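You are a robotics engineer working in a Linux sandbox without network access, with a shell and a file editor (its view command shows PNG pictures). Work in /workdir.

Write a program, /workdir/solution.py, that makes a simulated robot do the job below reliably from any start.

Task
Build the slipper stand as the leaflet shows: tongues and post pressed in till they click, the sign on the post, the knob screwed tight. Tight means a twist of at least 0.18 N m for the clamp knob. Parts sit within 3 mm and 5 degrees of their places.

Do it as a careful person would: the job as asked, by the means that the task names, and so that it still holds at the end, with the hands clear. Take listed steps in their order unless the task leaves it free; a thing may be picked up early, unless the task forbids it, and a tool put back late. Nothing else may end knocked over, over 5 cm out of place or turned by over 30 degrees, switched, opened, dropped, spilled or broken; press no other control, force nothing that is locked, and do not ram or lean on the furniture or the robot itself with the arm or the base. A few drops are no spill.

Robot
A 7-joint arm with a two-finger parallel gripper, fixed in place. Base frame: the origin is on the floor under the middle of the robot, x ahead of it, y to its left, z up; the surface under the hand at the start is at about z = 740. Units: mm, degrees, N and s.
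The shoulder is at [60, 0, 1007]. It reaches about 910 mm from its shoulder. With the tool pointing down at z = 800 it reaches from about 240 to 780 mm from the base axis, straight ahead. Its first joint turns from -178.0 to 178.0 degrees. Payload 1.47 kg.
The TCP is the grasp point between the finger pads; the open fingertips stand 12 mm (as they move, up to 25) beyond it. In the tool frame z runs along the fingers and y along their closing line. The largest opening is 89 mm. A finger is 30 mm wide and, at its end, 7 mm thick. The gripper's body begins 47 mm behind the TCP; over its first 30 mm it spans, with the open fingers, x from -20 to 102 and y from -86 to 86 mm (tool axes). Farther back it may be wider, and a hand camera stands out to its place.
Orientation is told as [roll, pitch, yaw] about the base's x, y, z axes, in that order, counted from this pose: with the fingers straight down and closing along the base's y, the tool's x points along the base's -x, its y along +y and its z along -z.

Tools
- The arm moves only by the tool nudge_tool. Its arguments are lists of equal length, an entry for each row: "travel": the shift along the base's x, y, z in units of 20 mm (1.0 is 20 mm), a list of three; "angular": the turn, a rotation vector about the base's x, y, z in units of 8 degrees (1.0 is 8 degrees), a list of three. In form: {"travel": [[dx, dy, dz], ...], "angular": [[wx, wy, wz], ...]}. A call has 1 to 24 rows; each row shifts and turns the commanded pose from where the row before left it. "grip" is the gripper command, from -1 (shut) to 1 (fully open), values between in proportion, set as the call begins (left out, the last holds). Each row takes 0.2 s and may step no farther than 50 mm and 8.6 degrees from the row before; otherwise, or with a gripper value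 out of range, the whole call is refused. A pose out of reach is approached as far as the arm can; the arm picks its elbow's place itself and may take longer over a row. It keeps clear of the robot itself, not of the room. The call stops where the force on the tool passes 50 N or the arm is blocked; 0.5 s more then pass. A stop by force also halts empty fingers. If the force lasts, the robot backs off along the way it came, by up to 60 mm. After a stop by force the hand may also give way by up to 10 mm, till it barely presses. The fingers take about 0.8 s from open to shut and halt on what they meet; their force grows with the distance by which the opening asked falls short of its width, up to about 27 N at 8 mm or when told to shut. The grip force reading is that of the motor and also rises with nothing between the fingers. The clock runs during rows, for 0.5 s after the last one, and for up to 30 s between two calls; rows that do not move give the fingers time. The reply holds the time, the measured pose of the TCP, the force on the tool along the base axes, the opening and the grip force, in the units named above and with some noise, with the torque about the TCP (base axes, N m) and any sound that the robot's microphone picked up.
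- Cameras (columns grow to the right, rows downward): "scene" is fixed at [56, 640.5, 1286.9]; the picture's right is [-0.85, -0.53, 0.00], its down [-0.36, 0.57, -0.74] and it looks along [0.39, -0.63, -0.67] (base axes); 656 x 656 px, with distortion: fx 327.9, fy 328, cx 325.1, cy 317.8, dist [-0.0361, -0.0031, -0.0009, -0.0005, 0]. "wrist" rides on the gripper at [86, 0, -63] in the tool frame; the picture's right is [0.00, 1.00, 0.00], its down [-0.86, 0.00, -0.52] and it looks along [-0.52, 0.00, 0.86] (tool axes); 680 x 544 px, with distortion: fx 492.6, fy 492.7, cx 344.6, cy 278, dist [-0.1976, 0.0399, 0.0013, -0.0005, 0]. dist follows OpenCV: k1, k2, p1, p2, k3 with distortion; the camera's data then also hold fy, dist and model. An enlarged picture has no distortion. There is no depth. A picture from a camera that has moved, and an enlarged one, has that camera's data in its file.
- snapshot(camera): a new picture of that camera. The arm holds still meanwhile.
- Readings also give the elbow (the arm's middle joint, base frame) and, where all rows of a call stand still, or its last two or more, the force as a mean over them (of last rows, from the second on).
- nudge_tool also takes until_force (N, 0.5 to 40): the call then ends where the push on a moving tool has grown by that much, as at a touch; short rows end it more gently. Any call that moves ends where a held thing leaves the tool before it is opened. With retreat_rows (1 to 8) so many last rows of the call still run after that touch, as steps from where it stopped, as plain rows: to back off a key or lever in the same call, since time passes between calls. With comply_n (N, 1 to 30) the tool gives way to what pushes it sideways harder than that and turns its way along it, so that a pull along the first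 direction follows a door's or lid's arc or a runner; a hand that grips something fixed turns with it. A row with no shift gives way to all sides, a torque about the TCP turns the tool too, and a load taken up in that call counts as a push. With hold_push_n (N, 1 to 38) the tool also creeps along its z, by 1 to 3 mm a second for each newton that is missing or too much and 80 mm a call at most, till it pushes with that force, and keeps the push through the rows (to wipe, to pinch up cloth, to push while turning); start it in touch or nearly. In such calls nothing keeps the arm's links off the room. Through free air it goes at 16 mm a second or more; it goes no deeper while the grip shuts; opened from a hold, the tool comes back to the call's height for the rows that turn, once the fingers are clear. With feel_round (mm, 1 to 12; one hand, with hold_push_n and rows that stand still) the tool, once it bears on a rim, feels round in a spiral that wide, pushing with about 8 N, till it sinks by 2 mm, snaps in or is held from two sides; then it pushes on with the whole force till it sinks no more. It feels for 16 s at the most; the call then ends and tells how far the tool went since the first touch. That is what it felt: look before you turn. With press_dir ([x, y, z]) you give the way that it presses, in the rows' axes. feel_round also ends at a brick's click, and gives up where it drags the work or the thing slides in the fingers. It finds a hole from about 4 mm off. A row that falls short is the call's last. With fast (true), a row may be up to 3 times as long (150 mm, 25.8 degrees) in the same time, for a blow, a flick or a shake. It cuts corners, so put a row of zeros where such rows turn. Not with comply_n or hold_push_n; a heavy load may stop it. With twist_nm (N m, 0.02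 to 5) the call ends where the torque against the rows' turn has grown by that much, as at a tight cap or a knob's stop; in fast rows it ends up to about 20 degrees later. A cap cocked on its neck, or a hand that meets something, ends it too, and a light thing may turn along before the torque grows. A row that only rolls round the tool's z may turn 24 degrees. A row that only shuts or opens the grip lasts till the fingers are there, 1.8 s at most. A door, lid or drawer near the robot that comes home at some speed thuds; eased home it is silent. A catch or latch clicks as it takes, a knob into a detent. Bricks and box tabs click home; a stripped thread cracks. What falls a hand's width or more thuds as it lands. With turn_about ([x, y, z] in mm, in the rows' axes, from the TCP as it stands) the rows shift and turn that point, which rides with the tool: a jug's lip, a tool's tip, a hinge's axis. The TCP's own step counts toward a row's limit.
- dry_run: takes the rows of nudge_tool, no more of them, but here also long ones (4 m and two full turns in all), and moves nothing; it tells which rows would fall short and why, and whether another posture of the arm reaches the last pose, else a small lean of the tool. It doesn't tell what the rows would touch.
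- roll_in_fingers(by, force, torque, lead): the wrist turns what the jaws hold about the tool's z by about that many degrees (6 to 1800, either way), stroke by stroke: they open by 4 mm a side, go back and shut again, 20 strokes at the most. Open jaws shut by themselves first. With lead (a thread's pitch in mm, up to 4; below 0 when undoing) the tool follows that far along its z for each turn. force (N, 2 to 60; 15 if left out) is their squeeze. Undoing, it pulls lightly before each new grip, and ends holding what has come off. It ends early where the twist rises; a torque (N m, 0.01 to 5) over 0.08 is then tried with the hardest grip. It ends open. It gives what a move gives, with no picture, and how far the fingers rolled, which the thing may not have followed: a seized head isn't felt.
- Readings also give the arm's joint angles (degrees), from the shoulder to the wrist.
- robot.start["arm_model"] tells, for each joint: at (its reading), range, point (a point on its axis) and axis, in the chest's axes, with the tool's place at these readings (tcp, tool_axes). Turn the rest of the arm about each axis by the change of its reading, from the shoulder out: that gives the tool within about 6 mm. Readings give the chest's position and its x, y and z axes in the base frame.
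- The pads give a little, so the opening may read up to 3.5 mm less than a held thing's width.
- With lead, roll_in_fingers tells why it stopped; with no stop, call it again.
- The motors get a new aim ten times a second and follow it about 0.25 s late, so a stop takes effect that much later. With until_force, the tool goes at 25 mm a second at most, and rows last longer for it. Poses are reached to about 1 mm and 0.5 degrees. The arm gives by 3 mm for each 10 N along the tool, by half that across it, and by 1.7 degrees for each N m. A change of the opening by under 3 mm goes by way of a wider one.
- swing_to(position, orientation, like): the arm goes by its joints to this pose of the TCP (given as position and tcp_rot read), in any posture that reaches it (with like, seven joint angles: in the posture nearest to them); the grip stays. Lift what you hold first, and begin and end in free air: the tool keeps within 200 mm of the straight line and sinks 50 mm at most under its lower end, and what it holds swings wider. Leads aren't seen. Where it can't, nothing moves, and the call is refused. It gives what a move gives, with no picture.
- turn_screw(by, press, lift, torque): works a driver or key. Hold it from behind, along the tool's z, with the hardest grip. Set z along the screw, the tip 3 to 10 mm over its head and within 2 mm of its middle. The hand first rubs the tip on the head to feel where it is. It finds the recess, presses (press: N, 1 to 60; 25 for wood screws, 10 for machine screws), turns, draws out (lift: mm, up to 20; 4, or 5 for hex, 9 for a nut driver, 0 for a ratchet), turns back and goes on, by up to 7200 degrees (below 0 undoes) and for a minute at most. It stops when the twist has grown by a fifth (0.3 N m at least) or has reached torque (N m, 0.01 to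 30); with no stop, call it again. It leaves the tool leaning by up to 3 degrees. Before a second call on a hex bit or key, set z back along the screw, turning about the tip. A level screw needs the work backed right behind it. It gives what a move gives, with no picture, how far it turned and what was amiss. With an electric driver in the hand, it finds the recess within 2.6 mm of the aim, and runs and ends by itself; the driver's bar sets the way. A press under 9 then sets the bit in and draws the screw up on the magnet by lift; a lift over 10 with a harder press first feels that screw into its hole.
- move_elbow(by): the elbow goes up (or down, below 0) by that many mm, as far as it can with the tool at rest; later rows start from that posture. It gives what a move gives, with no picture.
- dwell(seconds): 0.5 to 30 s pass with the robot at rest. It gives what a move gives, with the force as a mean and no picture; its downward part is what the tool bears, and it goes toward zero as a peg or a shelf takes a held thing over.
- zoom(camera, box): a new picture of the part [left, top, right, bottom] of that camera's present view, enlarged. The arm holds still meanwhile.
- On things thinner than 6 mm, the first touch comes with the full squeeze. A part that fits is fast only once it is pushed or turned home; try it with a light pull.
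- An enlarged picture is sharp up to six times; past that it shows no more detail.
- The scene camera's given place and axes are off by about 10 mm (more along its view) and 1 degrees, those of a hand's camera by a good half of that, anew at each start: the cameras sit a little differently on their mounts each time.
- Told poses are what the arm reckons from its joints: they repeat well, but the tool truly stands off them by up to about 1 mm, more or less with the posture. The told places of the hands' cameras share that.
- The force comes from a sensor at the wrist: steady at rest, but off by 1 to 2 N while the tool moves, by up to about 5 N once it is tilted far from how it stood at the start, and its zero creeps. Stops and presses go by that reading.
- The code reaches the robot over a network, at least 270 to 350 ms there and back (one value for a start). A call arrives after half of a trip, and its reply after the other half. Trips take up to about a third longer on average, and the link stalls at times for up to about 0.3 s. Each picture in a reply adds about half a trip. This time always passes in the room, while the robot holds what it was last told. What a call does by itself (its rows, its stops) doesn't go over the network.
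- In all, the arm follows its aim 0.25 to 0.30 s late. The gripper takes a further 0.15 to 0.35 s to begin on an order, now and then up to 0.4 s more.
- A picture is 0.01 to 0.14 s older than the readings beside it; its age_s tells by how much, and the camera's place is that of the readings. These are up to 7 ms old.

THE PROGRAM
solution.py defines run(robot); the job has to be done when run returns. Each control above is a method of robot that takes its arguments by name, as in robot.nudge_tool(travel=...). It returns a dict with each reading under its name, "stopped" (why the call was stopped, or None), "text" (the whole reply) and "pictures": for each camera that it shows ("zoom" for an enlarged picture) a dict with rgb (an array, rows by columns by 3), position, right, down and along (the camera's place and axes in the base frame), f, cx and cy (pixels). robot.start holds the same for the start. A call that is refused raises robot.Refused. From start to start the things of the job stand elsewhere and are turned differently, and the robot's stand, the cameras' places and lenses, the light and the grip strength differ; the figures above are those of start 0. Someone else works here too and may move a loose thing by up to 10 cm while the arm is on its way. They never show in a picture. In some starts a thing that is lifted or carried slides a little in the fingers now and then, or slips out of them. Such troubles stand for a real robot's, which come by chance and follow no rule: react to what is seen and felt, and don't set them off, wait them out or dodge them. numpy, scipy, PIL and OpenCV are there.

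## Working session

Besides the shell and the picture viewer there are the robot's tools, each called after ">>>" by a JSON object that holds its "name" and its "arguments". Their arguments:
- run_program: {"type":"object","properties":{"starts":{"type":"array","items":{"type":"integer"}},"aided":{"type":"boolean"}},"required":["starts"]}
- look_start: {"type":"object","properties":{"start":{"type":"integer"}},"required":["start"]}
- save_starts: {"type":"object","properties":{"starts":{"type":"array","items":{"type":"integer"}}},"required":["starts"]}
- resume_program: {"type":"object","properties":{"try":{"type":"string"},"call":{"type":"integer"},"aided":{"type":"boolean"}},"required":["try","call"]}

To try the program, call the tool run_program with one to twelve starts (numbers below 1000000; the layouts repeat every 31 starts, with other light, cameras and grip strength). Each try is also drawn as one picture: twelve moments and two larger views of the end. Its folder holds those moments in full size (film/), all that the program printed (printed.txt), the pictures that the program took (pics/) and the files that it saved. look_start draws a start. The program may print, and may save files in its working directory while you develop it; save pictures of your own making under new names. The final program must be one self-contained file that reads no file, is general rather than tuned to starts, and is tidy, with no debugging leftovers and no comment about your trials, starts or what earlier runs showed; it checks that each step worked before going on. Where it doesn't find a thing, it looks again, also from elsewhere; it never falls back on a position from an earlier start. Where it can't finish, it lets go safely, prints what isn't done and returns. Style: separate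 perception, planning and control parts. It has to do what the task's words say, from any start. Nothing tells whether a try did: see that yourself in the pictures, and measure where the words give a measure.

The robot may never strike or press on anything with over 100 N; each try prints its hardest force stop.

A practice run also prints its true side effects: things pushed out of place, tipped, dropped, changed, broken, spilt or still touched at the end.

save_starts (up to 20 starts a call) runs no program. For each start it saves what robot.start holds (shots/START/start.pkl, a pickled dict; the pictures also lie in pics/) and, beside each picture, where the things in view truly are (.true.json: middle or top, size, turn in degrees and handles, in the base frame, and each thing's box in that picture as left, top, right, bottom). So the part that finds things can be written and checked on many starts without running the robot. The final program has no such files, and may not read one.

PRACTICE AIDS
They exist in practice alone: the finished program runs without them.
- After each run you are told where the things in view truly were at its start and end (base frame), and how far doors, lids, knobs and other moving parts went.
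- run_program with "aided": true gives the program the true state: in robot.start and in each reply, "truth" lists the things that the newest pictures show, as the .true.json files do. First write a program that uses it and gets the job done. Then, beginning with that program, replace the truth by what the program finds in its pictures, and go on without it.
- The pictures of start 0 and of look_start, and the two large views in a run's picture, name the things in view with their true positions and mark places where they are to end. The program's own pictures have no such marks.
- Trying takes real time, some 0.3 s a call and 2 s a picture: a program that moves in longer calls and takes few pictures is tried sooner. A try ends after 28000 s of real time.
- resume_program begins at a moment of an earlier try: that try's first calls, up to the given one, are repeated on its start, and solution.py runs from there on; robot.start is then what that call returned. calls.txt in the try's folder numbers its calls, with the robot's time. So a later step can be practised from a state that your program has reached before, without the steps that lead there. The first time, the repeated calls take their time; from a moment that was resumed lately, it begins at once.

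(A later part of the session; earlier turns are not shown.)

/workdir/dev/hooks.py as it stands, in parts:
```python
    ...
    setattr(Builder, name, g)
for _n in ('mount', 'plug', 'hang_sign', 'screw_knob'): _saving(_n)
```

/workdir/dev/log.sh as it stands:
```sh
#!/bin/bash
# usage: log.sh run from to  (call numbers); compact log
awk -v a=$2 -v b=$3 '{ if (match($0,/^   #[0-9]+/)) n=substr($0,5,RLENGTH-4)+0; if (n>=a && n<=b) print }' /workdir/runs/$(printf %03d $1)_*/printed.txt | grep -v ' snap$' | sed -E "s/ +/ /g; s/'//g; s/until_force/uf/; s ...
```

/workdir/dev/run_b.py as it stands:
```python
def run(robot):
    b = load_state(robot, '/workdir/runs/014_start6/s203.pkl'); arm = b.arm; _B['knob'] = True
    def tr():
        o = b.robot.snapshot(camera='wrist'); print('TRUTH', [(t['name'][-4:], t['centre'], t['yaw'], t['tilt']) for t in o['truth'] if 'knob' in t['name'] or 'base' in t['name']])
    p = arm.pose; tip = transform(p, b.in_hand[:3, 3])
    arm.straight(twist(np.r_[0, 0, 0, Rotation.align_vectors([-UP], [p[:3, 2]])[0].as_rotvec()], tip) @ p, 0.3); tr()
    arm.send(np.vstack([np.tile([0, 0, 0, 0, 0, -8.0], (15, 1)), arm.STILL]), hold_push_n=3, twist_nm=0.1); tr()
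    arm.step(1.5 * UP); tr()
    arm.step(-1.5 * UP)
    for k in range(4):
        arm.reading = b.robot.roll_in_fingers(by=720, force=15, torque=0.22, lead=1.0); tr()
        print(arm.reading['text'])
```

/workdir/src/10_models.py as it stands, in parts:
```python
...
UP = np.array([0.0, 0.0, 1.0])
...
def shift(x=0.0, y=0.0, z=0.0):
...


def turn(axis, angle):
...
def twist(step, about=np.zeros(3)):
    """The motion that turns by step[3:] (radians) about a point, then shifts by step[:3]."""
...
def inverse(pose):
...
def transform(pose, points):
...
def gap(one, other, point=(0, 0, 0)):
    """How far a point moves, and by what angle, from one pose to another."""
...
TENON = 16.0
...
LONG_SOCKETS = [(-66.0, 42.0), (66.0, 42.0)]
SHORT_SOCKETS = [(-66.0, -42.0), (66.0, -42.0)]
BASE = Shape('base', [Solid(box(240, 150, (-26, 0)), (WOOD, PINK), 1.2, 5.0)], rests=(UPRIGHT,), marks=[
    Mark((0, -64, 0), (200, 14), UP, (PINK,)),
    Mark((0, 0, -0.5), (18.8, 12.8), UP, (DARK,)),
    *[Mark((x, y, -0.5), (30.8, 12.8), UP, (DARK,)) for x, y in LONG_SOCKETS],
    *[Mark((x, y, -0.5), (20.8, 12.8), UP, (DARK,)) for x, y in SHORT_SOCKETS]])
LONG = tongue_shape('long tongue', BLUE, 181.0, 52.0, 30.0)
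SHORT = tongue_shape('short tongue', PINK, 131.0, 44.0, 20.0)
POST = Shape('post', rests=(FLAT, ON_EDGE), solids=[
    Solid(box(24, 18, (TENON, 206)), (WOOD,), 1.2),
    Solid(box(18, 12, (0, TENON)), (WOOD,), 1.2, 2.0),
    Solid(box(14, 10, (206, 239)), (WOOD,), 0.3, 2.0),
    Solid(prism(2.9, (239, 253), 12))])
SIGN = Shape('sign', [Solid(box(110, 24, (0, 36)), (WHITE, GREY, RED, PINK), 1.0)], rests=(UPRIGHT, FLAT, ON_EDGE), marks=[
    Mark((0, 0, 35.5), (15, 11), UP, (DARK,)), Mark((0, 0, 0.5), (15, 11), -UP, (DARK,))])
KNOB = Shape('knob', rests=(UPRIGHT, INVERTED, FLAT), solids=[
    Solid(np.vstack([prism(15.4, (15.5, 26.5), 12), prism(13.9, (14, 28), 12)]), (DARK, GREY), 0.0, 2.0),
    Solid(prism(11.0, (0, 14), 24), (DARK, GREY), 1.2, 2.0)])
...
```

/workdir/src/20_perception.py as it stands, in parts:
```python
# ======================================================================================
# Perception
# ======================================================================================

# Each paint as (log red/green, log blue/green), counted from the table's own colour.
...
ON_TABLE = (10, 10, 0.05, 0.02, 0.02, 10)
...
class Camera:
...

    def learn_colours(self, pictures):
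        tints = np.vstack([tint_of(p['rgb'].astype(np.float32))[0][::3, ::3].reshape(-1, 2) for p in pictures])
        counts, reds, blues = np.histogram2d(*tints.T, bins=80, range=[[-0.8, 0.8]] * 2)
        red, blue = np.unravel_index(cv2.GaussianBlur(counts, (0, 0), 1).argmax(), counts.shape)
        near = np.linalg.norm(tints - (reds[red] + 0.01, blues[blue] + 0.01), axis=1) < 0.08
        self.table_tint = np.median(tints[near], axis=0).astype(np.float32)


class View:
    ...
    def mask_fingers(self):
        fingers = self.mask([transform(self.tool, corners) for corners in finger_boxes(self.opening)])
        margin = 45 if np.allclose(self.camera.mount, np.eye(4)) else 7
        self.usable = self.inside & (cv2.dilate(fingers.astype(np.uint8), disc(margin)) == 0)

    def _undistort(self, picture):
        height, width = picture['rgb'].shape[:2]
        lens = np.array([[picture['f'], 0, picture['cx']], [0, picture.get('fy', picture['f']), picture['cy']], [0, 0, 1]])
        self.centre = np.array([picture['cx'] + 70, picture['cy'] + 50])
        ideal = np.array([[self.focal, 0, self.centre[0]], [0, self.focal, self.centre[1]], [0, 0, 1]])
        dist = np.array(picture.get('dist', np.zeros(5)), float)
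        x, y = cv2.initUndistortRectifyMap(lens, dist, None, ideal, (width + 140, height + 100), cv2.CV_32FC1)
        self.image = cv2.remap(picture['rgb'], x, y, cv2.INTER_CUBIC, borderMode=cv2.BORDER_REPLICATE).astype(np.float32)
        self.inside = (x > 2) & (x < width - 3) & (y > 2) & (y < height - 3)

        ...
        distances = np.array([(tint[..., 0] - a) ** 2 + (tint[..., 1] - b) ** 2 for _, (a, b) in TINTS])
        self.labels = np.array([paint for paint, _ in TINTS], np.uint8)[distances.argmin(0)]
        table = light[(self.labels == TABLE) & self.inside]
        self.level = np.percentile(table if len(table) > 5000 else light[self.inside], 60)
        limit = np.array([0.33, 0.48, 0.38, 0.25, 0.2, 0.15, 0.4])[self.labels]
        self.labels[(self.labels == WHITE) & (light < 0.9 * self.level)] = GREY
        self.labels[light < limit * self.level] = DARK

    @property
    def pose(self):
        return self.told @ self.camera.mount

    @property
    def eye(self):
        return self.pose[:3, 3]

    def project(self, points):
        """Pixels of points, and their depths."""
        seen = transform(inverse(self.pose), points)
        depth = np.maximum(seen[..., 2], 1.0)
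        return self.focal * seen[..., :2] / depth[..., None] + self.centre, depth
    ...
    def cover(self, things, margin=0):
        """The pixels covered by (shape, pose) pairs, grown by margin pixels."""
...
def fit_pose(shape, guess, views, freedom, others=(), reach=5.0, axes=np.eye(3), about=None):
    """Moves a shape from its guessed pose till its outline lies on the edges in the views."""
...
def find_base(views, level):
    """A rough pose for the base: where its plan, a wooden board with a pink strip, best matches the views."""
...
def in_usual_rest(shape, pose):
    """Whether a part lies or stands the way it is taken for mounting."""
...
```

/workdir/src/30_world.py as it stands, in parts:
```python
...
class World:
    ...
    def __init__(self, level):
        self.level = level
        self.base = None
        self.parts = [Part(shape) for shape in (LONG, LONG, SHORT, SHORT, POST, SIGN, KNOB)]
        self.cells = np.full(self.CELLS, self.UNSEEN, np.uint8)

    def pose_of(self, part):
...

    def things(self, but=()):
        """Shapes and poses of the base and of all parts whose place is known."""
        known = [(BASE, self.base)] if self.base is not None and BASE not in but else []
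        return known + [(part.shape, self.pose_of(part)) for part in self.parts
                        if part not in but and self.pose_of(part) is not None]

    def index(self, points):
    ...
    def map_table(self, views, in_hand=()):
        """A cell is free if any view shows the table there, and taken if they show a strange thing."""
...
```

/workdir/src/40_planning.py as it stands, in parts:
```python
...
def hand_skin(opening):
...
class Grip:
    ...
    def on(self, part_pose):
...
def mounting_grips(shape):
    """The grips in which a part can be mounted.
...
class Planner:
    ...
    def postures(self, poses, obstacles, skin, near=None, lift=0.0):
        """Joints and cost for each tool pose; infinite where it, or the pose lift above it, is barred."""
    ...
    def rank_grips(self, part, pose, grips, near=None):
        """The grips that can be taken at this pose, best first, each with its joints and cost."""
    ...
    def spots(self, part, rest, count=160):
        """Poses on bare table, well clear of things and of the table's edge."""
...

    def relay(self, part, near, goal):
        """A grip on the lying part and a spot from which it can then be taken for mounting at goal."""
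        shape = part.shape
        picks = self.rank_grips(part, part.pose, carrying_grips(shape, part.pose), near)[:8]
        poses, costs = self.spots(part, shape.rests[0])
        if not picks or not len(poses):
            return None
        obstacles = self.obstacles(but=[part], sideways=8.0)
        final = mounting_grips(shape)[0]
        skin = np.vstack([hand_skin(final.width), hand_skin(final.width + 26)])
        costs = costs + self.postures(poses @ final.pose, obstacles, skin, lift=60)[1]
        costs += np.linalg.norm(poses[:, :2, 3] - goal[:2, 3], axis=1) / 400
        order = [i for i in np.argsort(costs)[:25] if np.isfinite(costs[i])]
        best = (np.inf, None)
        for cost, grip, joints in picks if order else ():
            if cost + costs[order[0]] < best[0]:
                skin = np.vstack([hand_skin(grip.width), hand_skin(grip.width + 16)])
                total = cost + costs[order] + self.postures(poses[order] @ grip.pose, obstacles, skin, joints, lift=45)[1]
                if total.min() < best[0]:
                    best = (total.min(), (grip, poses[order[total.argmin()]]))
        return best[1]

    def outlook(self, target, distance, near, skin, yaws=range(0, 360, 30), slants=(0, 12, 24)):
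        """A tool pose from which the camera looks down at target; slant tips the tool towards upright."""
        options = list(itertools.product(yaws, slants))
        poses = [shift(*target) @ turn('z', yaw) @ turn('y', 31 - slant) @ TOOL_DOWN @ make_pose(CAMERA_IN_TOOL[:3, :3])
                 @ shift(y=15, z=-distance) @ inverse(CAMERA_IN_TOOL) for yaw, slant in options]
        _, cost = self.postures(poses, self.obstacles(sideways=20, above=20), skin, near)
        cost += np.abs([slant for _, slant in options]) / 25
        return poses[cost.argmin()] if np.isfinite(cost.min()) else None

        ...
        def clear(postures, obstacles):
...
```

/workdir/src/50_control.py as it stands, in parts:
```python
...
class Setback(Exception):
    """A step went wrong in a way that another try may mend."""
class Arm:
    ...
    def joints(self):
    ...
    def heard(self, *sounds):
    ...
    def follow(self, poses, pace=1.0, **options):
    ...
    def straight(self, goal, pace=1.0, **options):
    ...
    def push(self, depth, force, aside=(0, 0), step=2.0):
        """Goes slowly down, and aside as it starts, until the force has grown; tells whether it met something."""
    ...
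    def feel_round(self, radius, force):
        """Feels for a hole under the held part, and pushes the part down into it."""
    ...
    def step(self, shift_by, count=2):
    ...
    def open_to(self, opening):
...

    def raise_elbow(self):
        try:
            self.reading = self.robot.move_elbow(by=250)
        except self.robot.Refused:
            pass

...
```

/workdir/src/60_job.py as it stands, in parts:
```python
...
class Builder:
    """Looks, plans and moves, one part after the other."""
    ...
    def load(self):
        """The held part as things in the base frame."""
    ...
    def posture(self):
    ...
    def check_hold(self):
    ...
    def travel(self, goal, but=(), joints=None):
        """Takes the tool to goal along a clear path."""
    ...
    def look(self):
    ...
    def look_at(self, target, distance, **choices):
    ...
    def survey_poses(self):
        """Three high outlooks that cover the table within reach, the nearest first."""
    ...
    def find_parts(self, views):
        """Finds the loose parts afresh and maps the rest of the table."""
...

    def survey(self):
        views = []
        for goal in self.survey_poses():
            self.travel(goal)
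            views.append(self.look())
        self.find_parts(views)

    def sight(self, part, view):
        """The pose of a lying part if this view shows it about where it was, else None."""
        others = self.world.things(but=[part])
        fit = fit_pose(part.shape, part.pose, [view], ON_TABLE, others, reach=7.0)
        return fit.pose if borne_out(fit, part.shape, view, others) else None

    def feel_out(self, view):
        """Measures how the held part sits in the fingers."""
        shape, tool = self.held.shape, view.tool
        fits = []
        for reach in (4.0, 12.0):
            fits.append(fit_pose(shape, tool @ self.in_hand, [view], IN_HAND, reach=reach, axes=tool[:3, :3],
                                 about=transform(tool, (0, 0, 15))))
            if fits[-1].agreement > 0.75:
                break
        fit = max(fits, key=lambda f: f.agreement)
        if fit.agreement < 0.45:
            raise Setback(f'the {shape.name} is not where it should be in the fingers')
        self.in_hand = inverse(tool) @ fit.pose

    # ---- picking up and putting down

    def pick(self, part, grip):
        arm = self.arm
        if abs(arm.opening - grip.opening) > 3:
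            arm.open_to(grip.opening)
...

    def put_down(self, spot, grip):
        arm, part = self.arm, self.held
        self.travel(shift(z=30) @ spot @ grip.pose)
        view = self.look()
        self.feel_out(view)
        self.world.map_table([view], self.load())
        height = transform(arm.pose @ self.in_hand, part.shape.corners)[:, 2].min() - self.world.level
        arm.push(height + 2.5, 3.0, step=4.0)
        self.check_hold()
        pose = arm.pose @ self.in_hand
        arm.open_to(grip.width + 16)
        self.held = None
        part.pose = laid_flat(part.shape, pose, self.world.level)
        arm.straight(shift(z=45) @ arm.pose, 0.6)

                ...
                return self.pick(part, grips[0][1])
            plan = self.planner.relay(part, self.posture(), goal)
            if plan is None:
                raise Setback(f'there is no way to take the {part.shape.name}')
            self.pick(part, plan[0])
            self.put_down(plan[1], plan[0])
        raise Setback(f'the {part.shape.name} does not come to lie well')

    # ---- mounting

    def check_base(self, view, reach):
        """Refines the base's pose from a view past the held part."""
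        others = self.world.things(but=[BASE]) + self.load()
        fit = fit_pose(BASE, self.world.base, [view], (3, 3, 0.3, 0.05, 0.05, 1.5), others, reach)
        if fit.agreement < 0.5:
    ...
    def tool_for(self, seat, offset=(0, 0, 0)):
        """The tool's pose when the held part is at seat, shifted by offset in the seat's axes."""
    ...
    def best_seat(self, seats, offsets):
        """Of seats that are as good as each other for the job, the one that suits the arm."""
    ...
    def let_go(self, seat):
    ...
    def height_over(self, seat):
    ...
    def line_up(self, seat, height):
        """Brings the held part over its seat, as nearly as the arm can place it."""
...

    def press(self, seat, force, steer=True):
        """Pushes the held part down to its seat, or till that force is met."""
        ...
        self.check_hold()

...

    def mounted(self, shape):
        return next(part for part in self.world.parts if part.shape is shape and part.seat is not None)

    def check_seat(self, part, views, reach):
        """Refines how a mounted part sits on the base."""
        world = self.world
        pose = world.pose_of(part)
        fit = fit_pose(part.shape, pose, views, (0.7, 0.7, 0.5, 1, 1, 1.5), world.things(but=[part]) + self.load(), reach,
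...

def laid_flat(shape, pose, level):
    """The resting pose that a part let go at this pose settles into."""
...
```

View /workdir/start0/pics/000_scene.png

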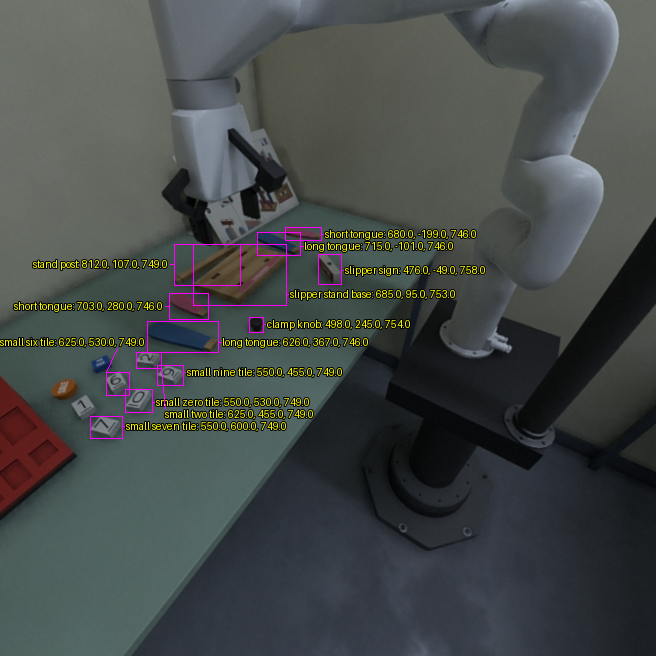

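```bash
cd /workdir; grep -n "==" runs/013_*/printed.txt runs/014_*/printed.txt; dev/log.sh 14 170 215 200; echo; cat runs/015_*/printed.txt | cut -c1-260 | head -50
```

```text
runs/013_start6/printed.txt:8:== mount knob at call 190
runs/014_start6/printed.txt:1:== mount knob at call 190
runs/014_start6/printed.txt:10:== screw_knob  at call 197
 #191 n1 {grip: 0.26} [381.5, -238.7, 1125.0] [-0.1, 35.8, 147.9] mf: [0.83, -0.43, -0.89] moment: [0.02, 0.03, 0.0] w: 56.3 q: [-48.4, -42.1, 7.7, 140.8, 14.6, 46.1, -15.8] 
 #192 n22 [522.9, 259.4, 820.9] [0.0, -0.1, -151.1] mf: [0.86, 0.22, -1.0] moment: [-0.03, 0.1, 0.01] w: 56.3 q: [-9.6, 29.4, 42.5, 112.2, -26.3, 48.5, 18.3] 
 fit sight knob d [-0.04 -0.16 -0. -0. -0. 9.57] seen 1.00 agree 0.91
 #194 n6 [523.0, 259.6, 805.1] [0.0, 0.0, -141.1] mf: [0.65, 0.21, -0.61] moment: [-0.04, 0.09, 0.0] w: 56.3 q: [-10.0, 31.8, 42.8, 112.4, -29.3, 47.0, 10.2] 
 #195 n9 {uf: 5} [523.3, 259.6, 775.1] [0.0, 0.0, -141.1] mf: [0.88, 0.04, -0.56] moment: [0.01, 0.15, 0.0] w: 56.3 q: [-7.9, 35.1, 39.9, 112.6, -32.2, 43.8, 12.1] 
 #196 n1 {grip: -1.0} [523.3, 259.5, 775.2] [0.0, 0.0, -141.1] mf: [1.0, -0.02, -0.41] moment: [0.01, 0.16, 0.01] w: 30.7 q: [-7.9, 35.1, 39.9, 112.6, -32.2, 43.8, 12.0] 
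 #197 n5 [523.7, 259.6, 804.8] [0.0, 0.0, -141.1] mf: [0.6, -0.19, -0.7] moment: [0.01, 0.1, 0.0] w: 30.7 q: [-9.5, 31.7, 42.3, 112.4, -29.0, 46.9, 10.0] 
== screw_knob at call 197
 #198 n14 [534.2, 26.8, 1071.9] [0.1, -0.1, -178.8] mf: [0.47, -0.24, -0.75] moment: [-0.01, 0.14, 0.0] w: 30.7 q: [-34.8, -1.0, 37.6, 100.6, 0.6, 80.3, 1.6] 
 fit feel_out knob d [ 0.13 0.4 -0.32 -2.13 -0.14 0.1 ] seen 0.62 agree 0.77
 fit check_base base d [ 0.04 0.21 -0.05 -0. 0. -0.03] seen 0.29 agree 0.98
 #200 n4 {uf: 8} [536.4, 25.0, 1052.7] [-0.4, -2.0, -178.8] mf: [0.52, -0.11, -0.7] moment: [0.02, 0.12, 0.0] w: 30.7 q: [-34.3, 1.5, 37.6, 101.0, -0.5, 79.8, 2.3] 
 fit feel_out knob d [ 0.25 -0.02 -0.16 -0.38 -0.16 0.05] seen 0.65 agree 0.76
 fit check_base base d [ 0.19 -0.2 -0.06 -0. 0. -0.01] seen 0.27 agree 0.99
 #202 n14 {uf: 4.0} [536.0, 25.7, 1033.3] [-0.3, -2.0, -178.8] force: [0.4, -0.5, -0.3] moment: [0.01, 0.03, 0.01] w: 30.7 q: [-34.0, 1.5, 37.5, 104.2, -0.5, 76.6, 2.4] STOPPED
HEIGHT 6.22

   #204 nudge4  t: 472.5 [535.1, 25.9, 1033.2] [0.0, -0.2, -178.8] mf: [4.02, -1.11, -1.28] moment: [0.1, 0.12, 0.02] w: 30.7 g: 21.8 q: [-34.2, -0.6, 37.2, 106.5, 0.4, 74.1, 1.6] 
   #205 snap
TRUTH [('base', [535.0, 26.0, 753.0], -179.0, 0), ('knob', [535.0, 26.0, 1012.0], -131.0, 0)]
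   #206 nudge17 {'hold_push_n': 3, 'twist_nm': 0.1} t: 477.3 [534.8, 25.8, 1032.8] [-0.2, -0.1, 61.1] mf: [1.39, -1.73, 3.04] moment: [-0.02, 0.13, 0.03] w: 30.7 g: 22.0 q: [-31.9, -1.1, 34.7, 107.1, 0.6, 73.5, 121.5] 
   #207 snap
TRUTH [('base', [535.0, 26.0, 753.0], -179.0, 0), ('knob', [535.0, 26.0, 1012.0], 109.0, 0)]
   #208 nudge4  t: 479.5 [534.7, 25.8, 1032.8] [-0.2, -0.1, 61.2] mf: [2.32, -1.74, -0.47] moment: [-0.04, 0.04, -0.02] w: 30.7 g: 22.0 q: [-31.9, -1.1, 34.7, 107.1, 0.7, 73.5, 121.4] 
   #209 snap
TRUTH [('base', [535.0, 26.0, 753.0], -179.0, 0), ('knob', [535.0, 26.0, 1012.0], 109.0, 0)]
   #210 nudge4  t: 481.7 [534.7, 25.9, 1032.8] [-0.2, -0.1, 61.2] mf: [2.12, -2.24, 1.18] moment: [-0.02, 0.07, -0.02] w: 30.7 g: 21.8 q: [-31.9, -1.1, 34.7, 107.2, 0.6, 73.5, 121.5] 
   #211 roll_0 {'by': 720, 'force': 15, 'torque': 0.22, 'lead': 1.0} t: 534.0 [535.3, 25.9, 1031.1] [0.0, -0.1, 61.6] mf: [0.61, 0.17, -0.62] moment: [-0.04, 0.1, -0.01] w: 45.1 g: 0.0 q: [-9.9, -0.7, 12.9, 107.1, 0.2, 73.4, 121.4] fingers rolled: 720.0 stroke
   #212 snap
TRUTH [('base', [535.0, 26.0, 753.0], -179.0, 0), ('knob', [535.0, 26.0, 1010.0], 109.0, 0)]
t: 534.0
position: [535.3, 25.9, 1031.1]
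tcp_rot: [0.0, -0.1, 61.6]
force: [0.6, 0.3, -0.7]
mean force: [0.61, 0.17, -0.62]
moment: [-0.04, 0.1, -0.01]
gripper_width: 45.1
grasp_force: 0.0
joint angles: [-9.9, -0.7, 12.9, 107.1, 0.2, 73.4, 121.4]
elbow: [109.0, 3.1, 1301.0]
chest position: [0.1, -0.0, 1007.1]
chest axes: [[1.0, 0.0, 0.0], [0.0, 1.0, 0.0], [0.0, 0.0, 1.0]]
fingers rolled: 720.0
strokes: 5
   #213 roll_0 {'by': 720, 'force': 15, 'torque': 0.22, 'lead': 1.0} t: 587.3 [535.0, 25.4, 1029.2] [-0.1, -0.1, 61.7] mf: [0.38, 0.11, -0.41] moment: [-0.01, 0.07, -0.01] w: 45.1 g: 0.1 q: [-2.7, -0.8, 5.7, 107.6, 0.1, 73.0, 121.3] fingers rolled: 720.0 strok
   #214 snap
TRUTH [('base', [535.0, 26.0, 753.0], -179.0, 0), ('knob', [535.0, 26.0, 1008.0], 109.0, 0)]
t: 587.3
position: [535.0, 25.4, 1029.2]
tcp_rot: [-0.1, -0.1, 61.7]
force: [0.4, 0.0, -0.5]
mean force: [0.38, 0.11, -0.41]
moment: [-0.01, 0.07, -0.01]
gripper_width: 45.1
grasp_force: 0.1
joint angles: [-2.7, -0.8, 5.7, 107.6, 0.1, 73.0, 121.3]
elbow: [109.0, 3.1, 1301.0]
chest position: [0.1, -0.0, 1007.1]
chest axes: [[1.0, 0.0, 0.0], [0.0, 1.0, 0.0], [0.0, 0.0, 1.0]]
fingers rolled: 720.0
strokes: 5
   #215 roll_0 {'by': 720, 'force': 15, 'torque': 0.22, 'lead': 1.0} t: 648.0 [535.2, 25.7, 1027.7] [-0.1, 0.0, -137.0] mf: [0.24, -0.17, -0.45] moment: [0.03, 0.05, -0.01] w: 45.1 g: 0.1 q: [0.3, -0.5, 2.7, 107.5, 0.1, 73.0, -40.0] fingers rolled: 596.0 strok
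   #216 snap
TRUTH [('base', [535.0, 26.0, 753.0], -179.0, 0), ('knob', [535.0, 26.0, 1006.0], -149.0, 0)]
t: 648.0
position: [535.2, 25.7, 1027.7]
tcp_rot: [-0.1, 0.0, -137.0]
```

```bash
cd /workdir; python3 - <<'EOF'
import re
p='src/50_control.py'; s=open(p).read()
s=s.replace('''    def raise_elbow(self):''','''    def roll(self, angle, torque, pitch):
        """Screws what is between the jaws; tells whether the twist rose to that torque."""
        self.reading = self.robot.roll_in_fingers(by=angle, force=15, torque=torque, lead=pitch)
        return 'torque asked' in (self.reading['stopped'] or '')

    def raise_elbow(self):''')
open(p,'w').write(s)

p='src/20_perception.py'; s=open(p).read()
s=s.replace('''    def _undistort(self, picture):''','''    def mask_load(self, things):
        self.usable &= ~self.cover(things, 25)
        return self

    def _undistort(self, picture):''')
open(p,'w').write(s)

p='src/10_models.py'; s=open(p).read()
s=s.replace('''

# ======================================================================================
# The hand''','''
ORDER = (LONG, LONG, POST, SHORT, SHORT, SIGN, KNOB)
SOCKETS = {LONG: LONG_SOCKETS, SHORT: SHORT_SOCKETS, POST: [(0.0, 0.0)]}
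SIGN_ON_POST, KNOB_ON_POST = shift(z=206), shift(z=242)
THREAD_LENGTH, THREAD_PITCH, TIGHT = 6.0, 1.0, 0.25


# ======================================================================================
# The hand''')
open(p,'w').write(s)

p='src/30_world.py'; s=open(p).read()
s=s.replace("for shape in (LONG, LONG, SHORT, SHORT, POST, SIGN, KNOB)]","for shape in ORDER]")
s=s.replace('''    def things(self, but=()):''','''    def mounted(self, shape):
        return [part for part in self.parts if part.shape is shape and part.seat is not None]

    def loose(self, shape):
        return [part for part in self.parts if part.shape is shape and part.seat is None]

    def things(self, but=()):''')
open(p,'w').write(s)

p='src/60_job.py'; s=open(p).read()
a=s.index('    def survey(self):'); b=s.index('    def sight(self')
s=s[:a]+'''    def find_base_again(self, views):
        world = self.world
        others = world.things(but=[BASE] + [part for part in world.parts if part.seat is None])
        fit = fit_pose(BASE, world.base, views, ON_TABLE, others, reach=4.0)
        if fit.agreement < 0.6:
            pose = find_base(views, world.level)
            if pose is None:
                raise Setback('the base is not to be seen')
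            world.base = fit_pose(BASE, pose, views, ON_TABLE, reach=12.0).pose

    def survey(self):
        """Looks the whole table over again."""
        views = []
        for goal in self.survey_poses():
            self.travel(goal)
            views.append(self.look().mask_load(self.load()))
        self.find_base_again(views)
        self.find_parts(views)
        return views

    def search(self, shape):
        """Looks for a missing part from closer by, one stretch of the table after the other."""
        views = self.survey()
        for radius, azimuth in itertools.product((520, 740), (0, -22, 22, -44, 44)):
            if any(part.pose is not None for part in self.world.loose(shape)):
                return
            view = self.look_at(transform(turn('z', azimuth), (radius, 0, self.world.level)), 340)
            if view:
                views.append(view)
                self.find_parts(views)

'''+s[b:]

a=s.index('    def put_down(self'); b=s.index('    # ---- mounting')
s=s[:a]+'''    def put_down(self, spot):
        """Lowers the held part onto the table at spot and lets it go."""
        arm, part = self.arm, self.held
        self.travel(shift(z=35) @ spot @ inverse(self.in_hand))
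        view = self.look()
        doubt = 2.5 if self.feel_out(view) else 30.0
        self.world.map_table([view], self.load())
        arm.push(self.clearance() + doubt, 3.0, step=4.0)
        self.check_hold()
        if self.clearance() > 4 + doubt:
            raise Setback(f'something is in the way under the {part.shape.name}')
        pose = arm.pose @ self.in_hand
        arm.open_to(arm.opening + 16)
        self.held = None
        part.pose = laid_flat(part.shape, pose, self.world.level)
        arm.straight(shift(z=45) @ arm.pose, 0.6)

    def clearance(self):
        return transform(self.arm.pose, self.skin())[:, 2].min() - self.world.level

    def set_aside(self):
        """Frees the hand by laying the held part on bare table."""
        spot = self.planner.drop_off(self.held, self.in_hand, self.arm.opening, self.posture())
        if spot is None:
            raise Setback(f'there is no room to put the {self.held.shape.name} down')
        self.put_down(spot)

    def take(self, shape):
        """Gets a part of this shape into a grip fit for mounting, by way of a free spot if need be."""
        planner, world = self.planner, self.world
        if all(part.pose is None for part in world.loose(shape)):
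            self.search(shape)
        for _ in range(4):
            parts = [part for part in world.loose(shape) if part.pose is not None]
            if not parts:
                raise Setback(f'no {shape.name} is to be seen')
            for part in parts:
                if in_usual_rest(shape, part.pose):
                    for _, grip, _ in planner.rank_grips(part, part.pose, mounting_grips(shape), self.posture()):
                        return self.pick(part, grip)
            for part in parts:
                plan = planner.relay(part, self.posture())
                if plan is not None:
                    self.pick(part, plan[0])
                    self.put_down(plan[1])
                    break
            else:
                raise Setback(f'there is no way to take the {shape.name}')
        raise Setback(f'the {shape.name} does not come to lie well')

'''+s[b:]

s=s.replace('''        """Measures how the held part sits in the fingers."""''','''        """Measures how the held part sits in the fingers; tells whether the view showed that."""''')
s=s.replace('''        if fit.agreement < 0.45:
            raise Setback(f'the {shape.name} is not where it should be in the fingers')
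        self.in_hand = inverse(tool) @ fit.pose
''','''        if fit.agreement < 0.45:
            return False
        self.in_hand = inverse(tool) @ fit.pose
        if shape is KNOB:
            slope, angle = Rotation.align_vectors([-Z], [self.in_hand[:3, 2]])[0], 4.0
            if np.degrees(slope.magnitude()) < angle:
                self.in_hand[:3, :3] = slope.as_matrix() @ self.in_hand[:3, :3]
        return True
''')

a=s.index('    def press(self'); b=s.index('def laid_flat')
s=s[:a]+'''    def take_aim(self, reach):
        """One look that measures both the held part and what it is to go on."""
        view = self.look()
        if not self.feel_out(view):
            raise Setback(f'the {self.held.shape.name} is not where it should be in the fingers')
        self.check_base(view, reach)
        return view

    def hover(self, seat, height):
        """Holds the part over its seat, and corrects that till a picture bears it out."""
        for _ in range(4):
            self.line_up(seat, height)
            self.take_aim(2.5)
            distance, angle = gap(self.arm.pose @ self.in_hand, self.world.base @ seat @ shift(z=height))
            if distance < 3.0 and angle < 1.5:
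                return
        raise Setback(f'the {self.held.shape.name} does not come over its place')

    def press(self, seat, force, steer=True):
        """Pushes the held part down to its seat, or till that force is met."""
        error = (self.world.base @ seat - self.arm.pose @ self.in_hand)[:3, 3]
        self.arm.push(max(-error[2], 0) + 0.3 * force, force, error[:2] * steer)
        self.check_hold()

    def draw_out(self, seat, height):
        """Lifts the held part off its seat with a light pull; tells whether it came."""
        arm = self.arm
        came = arm.straight(shift(z=height - self.height_over(seat)) @ arm.pose, 0.1, until_force=8)
        return came or self.height_over(seat) > 4

    def plug(self):
        """Presses the held tongue or post into its socket till it clicks."""
        arm, shape = self.arm, self.held.shape
        stand_off, height = (0, -50, TENON + 35), TENON + 6
        taken = [part.seat for part in self.world.mounted(shape)]
        seats = [shift(x, y, -TENON) @ turn('z', angle) for x, y in SOCKETS[shape] for angle in (0, 180)]
        seat = self.best_seat([seat for seat in seats if all(gap(seat, other)[0] > 5 for other in taken)],
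                              [stand_off, (0, 0, 0)])
        self.travel(self.tool_for(seat, stand_off))
        self.take_aim(6.0)
        for _ in range(5):
            self.hover(seat, height)
            self.press(seat @ shift(y=0.5), 6.0)
            if not arm.heard('snap', 'click') and self.height_over(seat) > TENON - 3.5:
                arm.feel_round(3, 10)
            if not arm.heard('snap', 'click') and self.height_over(seat) < TENON - 3.5:
                self.press(seat, 13.0, steer=False)
            if arm.heard('snap', 'click') or not self.draw_out(seat, height):
                return self.let_go(seat)
        raise Setback(f'the {shape.name} does not click in')

    def check_seat(self, part, view, reach):
        """Refines how a mounted part sits on the base."""
        world = self.world
        pose = world.pose_of(part)
        fit = fit_pose(part.shape, pose, [view], (0.7, 0.7, 0.5, 1, 1, 1.5), world.things(but=[part]) + self.load(), reach,
                       about=pose[:3, 3])
        if fit.agreement < 0.5:
            raise Setback(f'the {part.shape.name} is not where it should be')
        part.seat = inverse(world.base) @ fit.pose

    def hang_sign(self):
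        """Lowers the held sign over the stud till it sits on the post's shoulder."""
        arm, (post,) = self.arm, self.world.mounted(POST)
        seats = [post.seat @ SIGN_ON_POST @ turn('z', angle) for angle in (0, 180)]
        on_post = inverse(post.seat) @ self.best_seat(seats, [(0, 0, 0), (0, 0, 70)])
        for side in (45, -45):
            self.travel(self.tool_for(post.seat @ on_post, (0, 0, 65)) @ shift(-25, side))
            self.check_seat(post, self.take_aim(6.0), 6.0)
        seat = post.seat @ on_post
        for _ in range(4):
            self.hover(seat, 56)
            self.press(seat, 5.0)
            if self.height_over(seat) > 25:
                arm.feel_round(4, 8)
            if 2.5 < self.height_over(seat) < 30:
                self.press(seat, 10.0, steer=False)
            if self.height_over(seat) < 2.5:
                return self.let_go(seat)
            self.draw_out(seat, 56)
        raise Setback('the sign does not go down on the post')

    def start_knob(self):
        """Sets the held knob on the stud and turns it into the first of the thread."""
        arm, (post,) = self.arm, self.world.mounted(POST)
        seats = [post.seat @ KNOB_ON_POST @ turn('z', angle) for angle in range(0, 360, 30)]
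        seat = self.best_seat(seats, [(0, 0, 0), (0, 0, 45)])
        self.travel(self.tool_for(seat, (0, 0, 45)))
        self.take_aim(6.0)
        for _ in range(5):
            self.hover(seat, 24)
            self.press(seat, 4.0)
            if self.height_over(seat) > THREAD_LENGTH + 2.5:
                arm.feel_round(3, 6)
            if self.height_over(seat) < THREAD_LENGTH + 2.5:
                break
            self.draw_out(seat, 24)
        else:
            raise Setback('the knob does not go on the stud')
        axis = (arm.pose @ self.in_hand)[:3, 3]
        angles = np.radians(np.linspace(0, np.clip(150 - np.degrees(arm.joints[6]), 5, 90), 10))
        arm.follow([twist(np.r_[0, 0, 0, -angle * UP], axis) @ arm.pose for angle in angles], hold_push_n=3, twist_nm=0.1)
        knob, pose = self.held, arm.pose @ self.in_hand
        arm.open_to(arm.opening + 16)
        self.held, knob.seat = None, inverse(self.world.base) @ laid_flat(KNOB, pose, pose[2, 3])

    def tighten(self):
        """Screws the knob down till the twist has risen twice running to what counts as tight."""
        arm, (knob,), (post,) = self.arm, self.world.mounted(KNOB), self.world.mounted(POST)
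        grips = [grip.on(self.world.pose_of(knob)) for grip in mounting_grips(KNOB)]
        goal = min(grips, key=lambda pose: gap(pose, arm.pose)[1])
        if gap(goal, arm.pose)[0] > 12:
            arm.open_to(50)
            self.travel(shift(z=45) @ goal)
            self.check_seat(knob, self.look(), 5.0)
        if not arm.straight(goal, 0.12, until_force=6):
            raise Setback('the fingers met something on their way to the knob')
        home = post.seat @ KNOB_ON_POST
        for _ in range(7):
            tight = arm.roll(720, TIGHT, THREAD_PITCH)
            rolled = abs(arm.reading['fingers rolled'])
            knob.seat[2, 3] = max(home[2, 3], knob.seat[2, 3] - rolled / 360 * THREAD_PITCH)
            if tight and rolled < 20:
                return arm.straight(shift(z=55) @ arm.pose, 0.6)
        raise Setback('the knob does not come tight')

    def mount(self, shape):
        if self.held is None:
            self.take(shape)
        {SIGN: self.hang_sign, KNOB: self.start_knob}.get(shape, self.plug)()

    # ---- the whole job

    def recover(self, regrip):
        """Backs off and finds everything afresh; with regrip, a held part is put down too."""
        self.arm.straight(shift(z=60) @ self.arm.pose, 0.3, until_force=15)
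        self.check_hold()
        if self.world.base is not None and self.camera.calibrated:
            self.survey()
            if self.held and regrip:
                self.set_aside()

    def persist(self, action, *arguments):
        """Tries an action till it has worked, recovering in between; tells whether it has."""
        for attempt in range(7):
            try:
                if attempt:
                    self.recover(regrip=True)
                action(*arguments)
                return True
            except Setback as setback:
                print(f'setback: {setback}')
        return False

    def withdraw(self):
        """Puts down what is still held and takes the hand well clear."""
        if self.held:
            self.set_aside()
        self.travel(self.survey_poses()[1])

    def build(self):
        steps = [('finding the kit', self.get_bearings)]
        steps += [(f'mounting the {shape.name}', self.mount, shape) for shape in ORDER]
        steps += [('tightening the knob', self.tighten)]
        while steps and self.persist(*steps[0][1:]):
            steps.pop(0)
        if self.camera.calibrated:
            self.persist(self.withdraw)
        print('not done: ' + ', '.join(step[0] for step in steps) if steps else 'the stand is built')


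'''+s[b:]+'''

def run(robot):
    Builder(robot).build()
'''
open(p,'w').write(s)

p='src/20_perception.py'; s=open(p).read()
s=s.replace('''    def learn_colours(self''','''    @property
    def calibrated(self):
        return not np.allclose(self.mount, np.eye(4))

    def learn_colours(self''')
s=s.replace("margin = 45 if np.allclose(self.camera.mount, np.eye(4)) else 7","margin = 7 if self.camera.calibrated else 45")
open(p,'w').write(s)

p='src/40_planning.py'; s=open(p).read()
s=s.replace("def relay(self, part, near, goal):","def relay(self, part, near):").replace(" from which it can then be taken for mounting at goal."," from which it can then be taken for mounting.")
s=s.replace("costs += np.linalg.norm(poses[:, :2, 3] - goal[:2, 3], axis=1) / 400","costs += sum(np.linalg.norm(poses[:, :2, 3] - end[:2, 3], axis=1) for end in (part.pose, self.world.base)) / 600")
s=s.replace('''    def outlook(self''','''    def drop_off(self, part, in_hand, opening, near):
        """A spot where the part can be laid down as it is held now, or None."""
        obstacles = self.obstacles(but=[part], sideways=8.0, above=-4.0)
        skin = np.vstack([hand_skin(opening), hand_skin(opening + 16)])
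        for rest in part.shape.rests:
            poses, costs = self.spots(part, rest, 60)
            if len(poses):
                costs = costs + self.postures(poses @ inverse(in_hand), obstacles, skin, near, lift=45)[1]
                if np.isfinite(costs.min()):
                    return poses[costs.argmin()]
        return None

    def outlook(self''')
open(p,'w').write(s)

p='dev/hooks.py'; s=open(p).read()
s=s.replace("for _n in ('mount', 'plug', 'hang_sign', 'screw_knob')","for _n in ('mount', 'plug', 'hang_sign', 'start_knob', 'tighten', 'recover')")
open(p,'w').write(s)
EOF
./build.sh dev/hooks.py; python3 -c "import solution"
```

```text
(no output)
```

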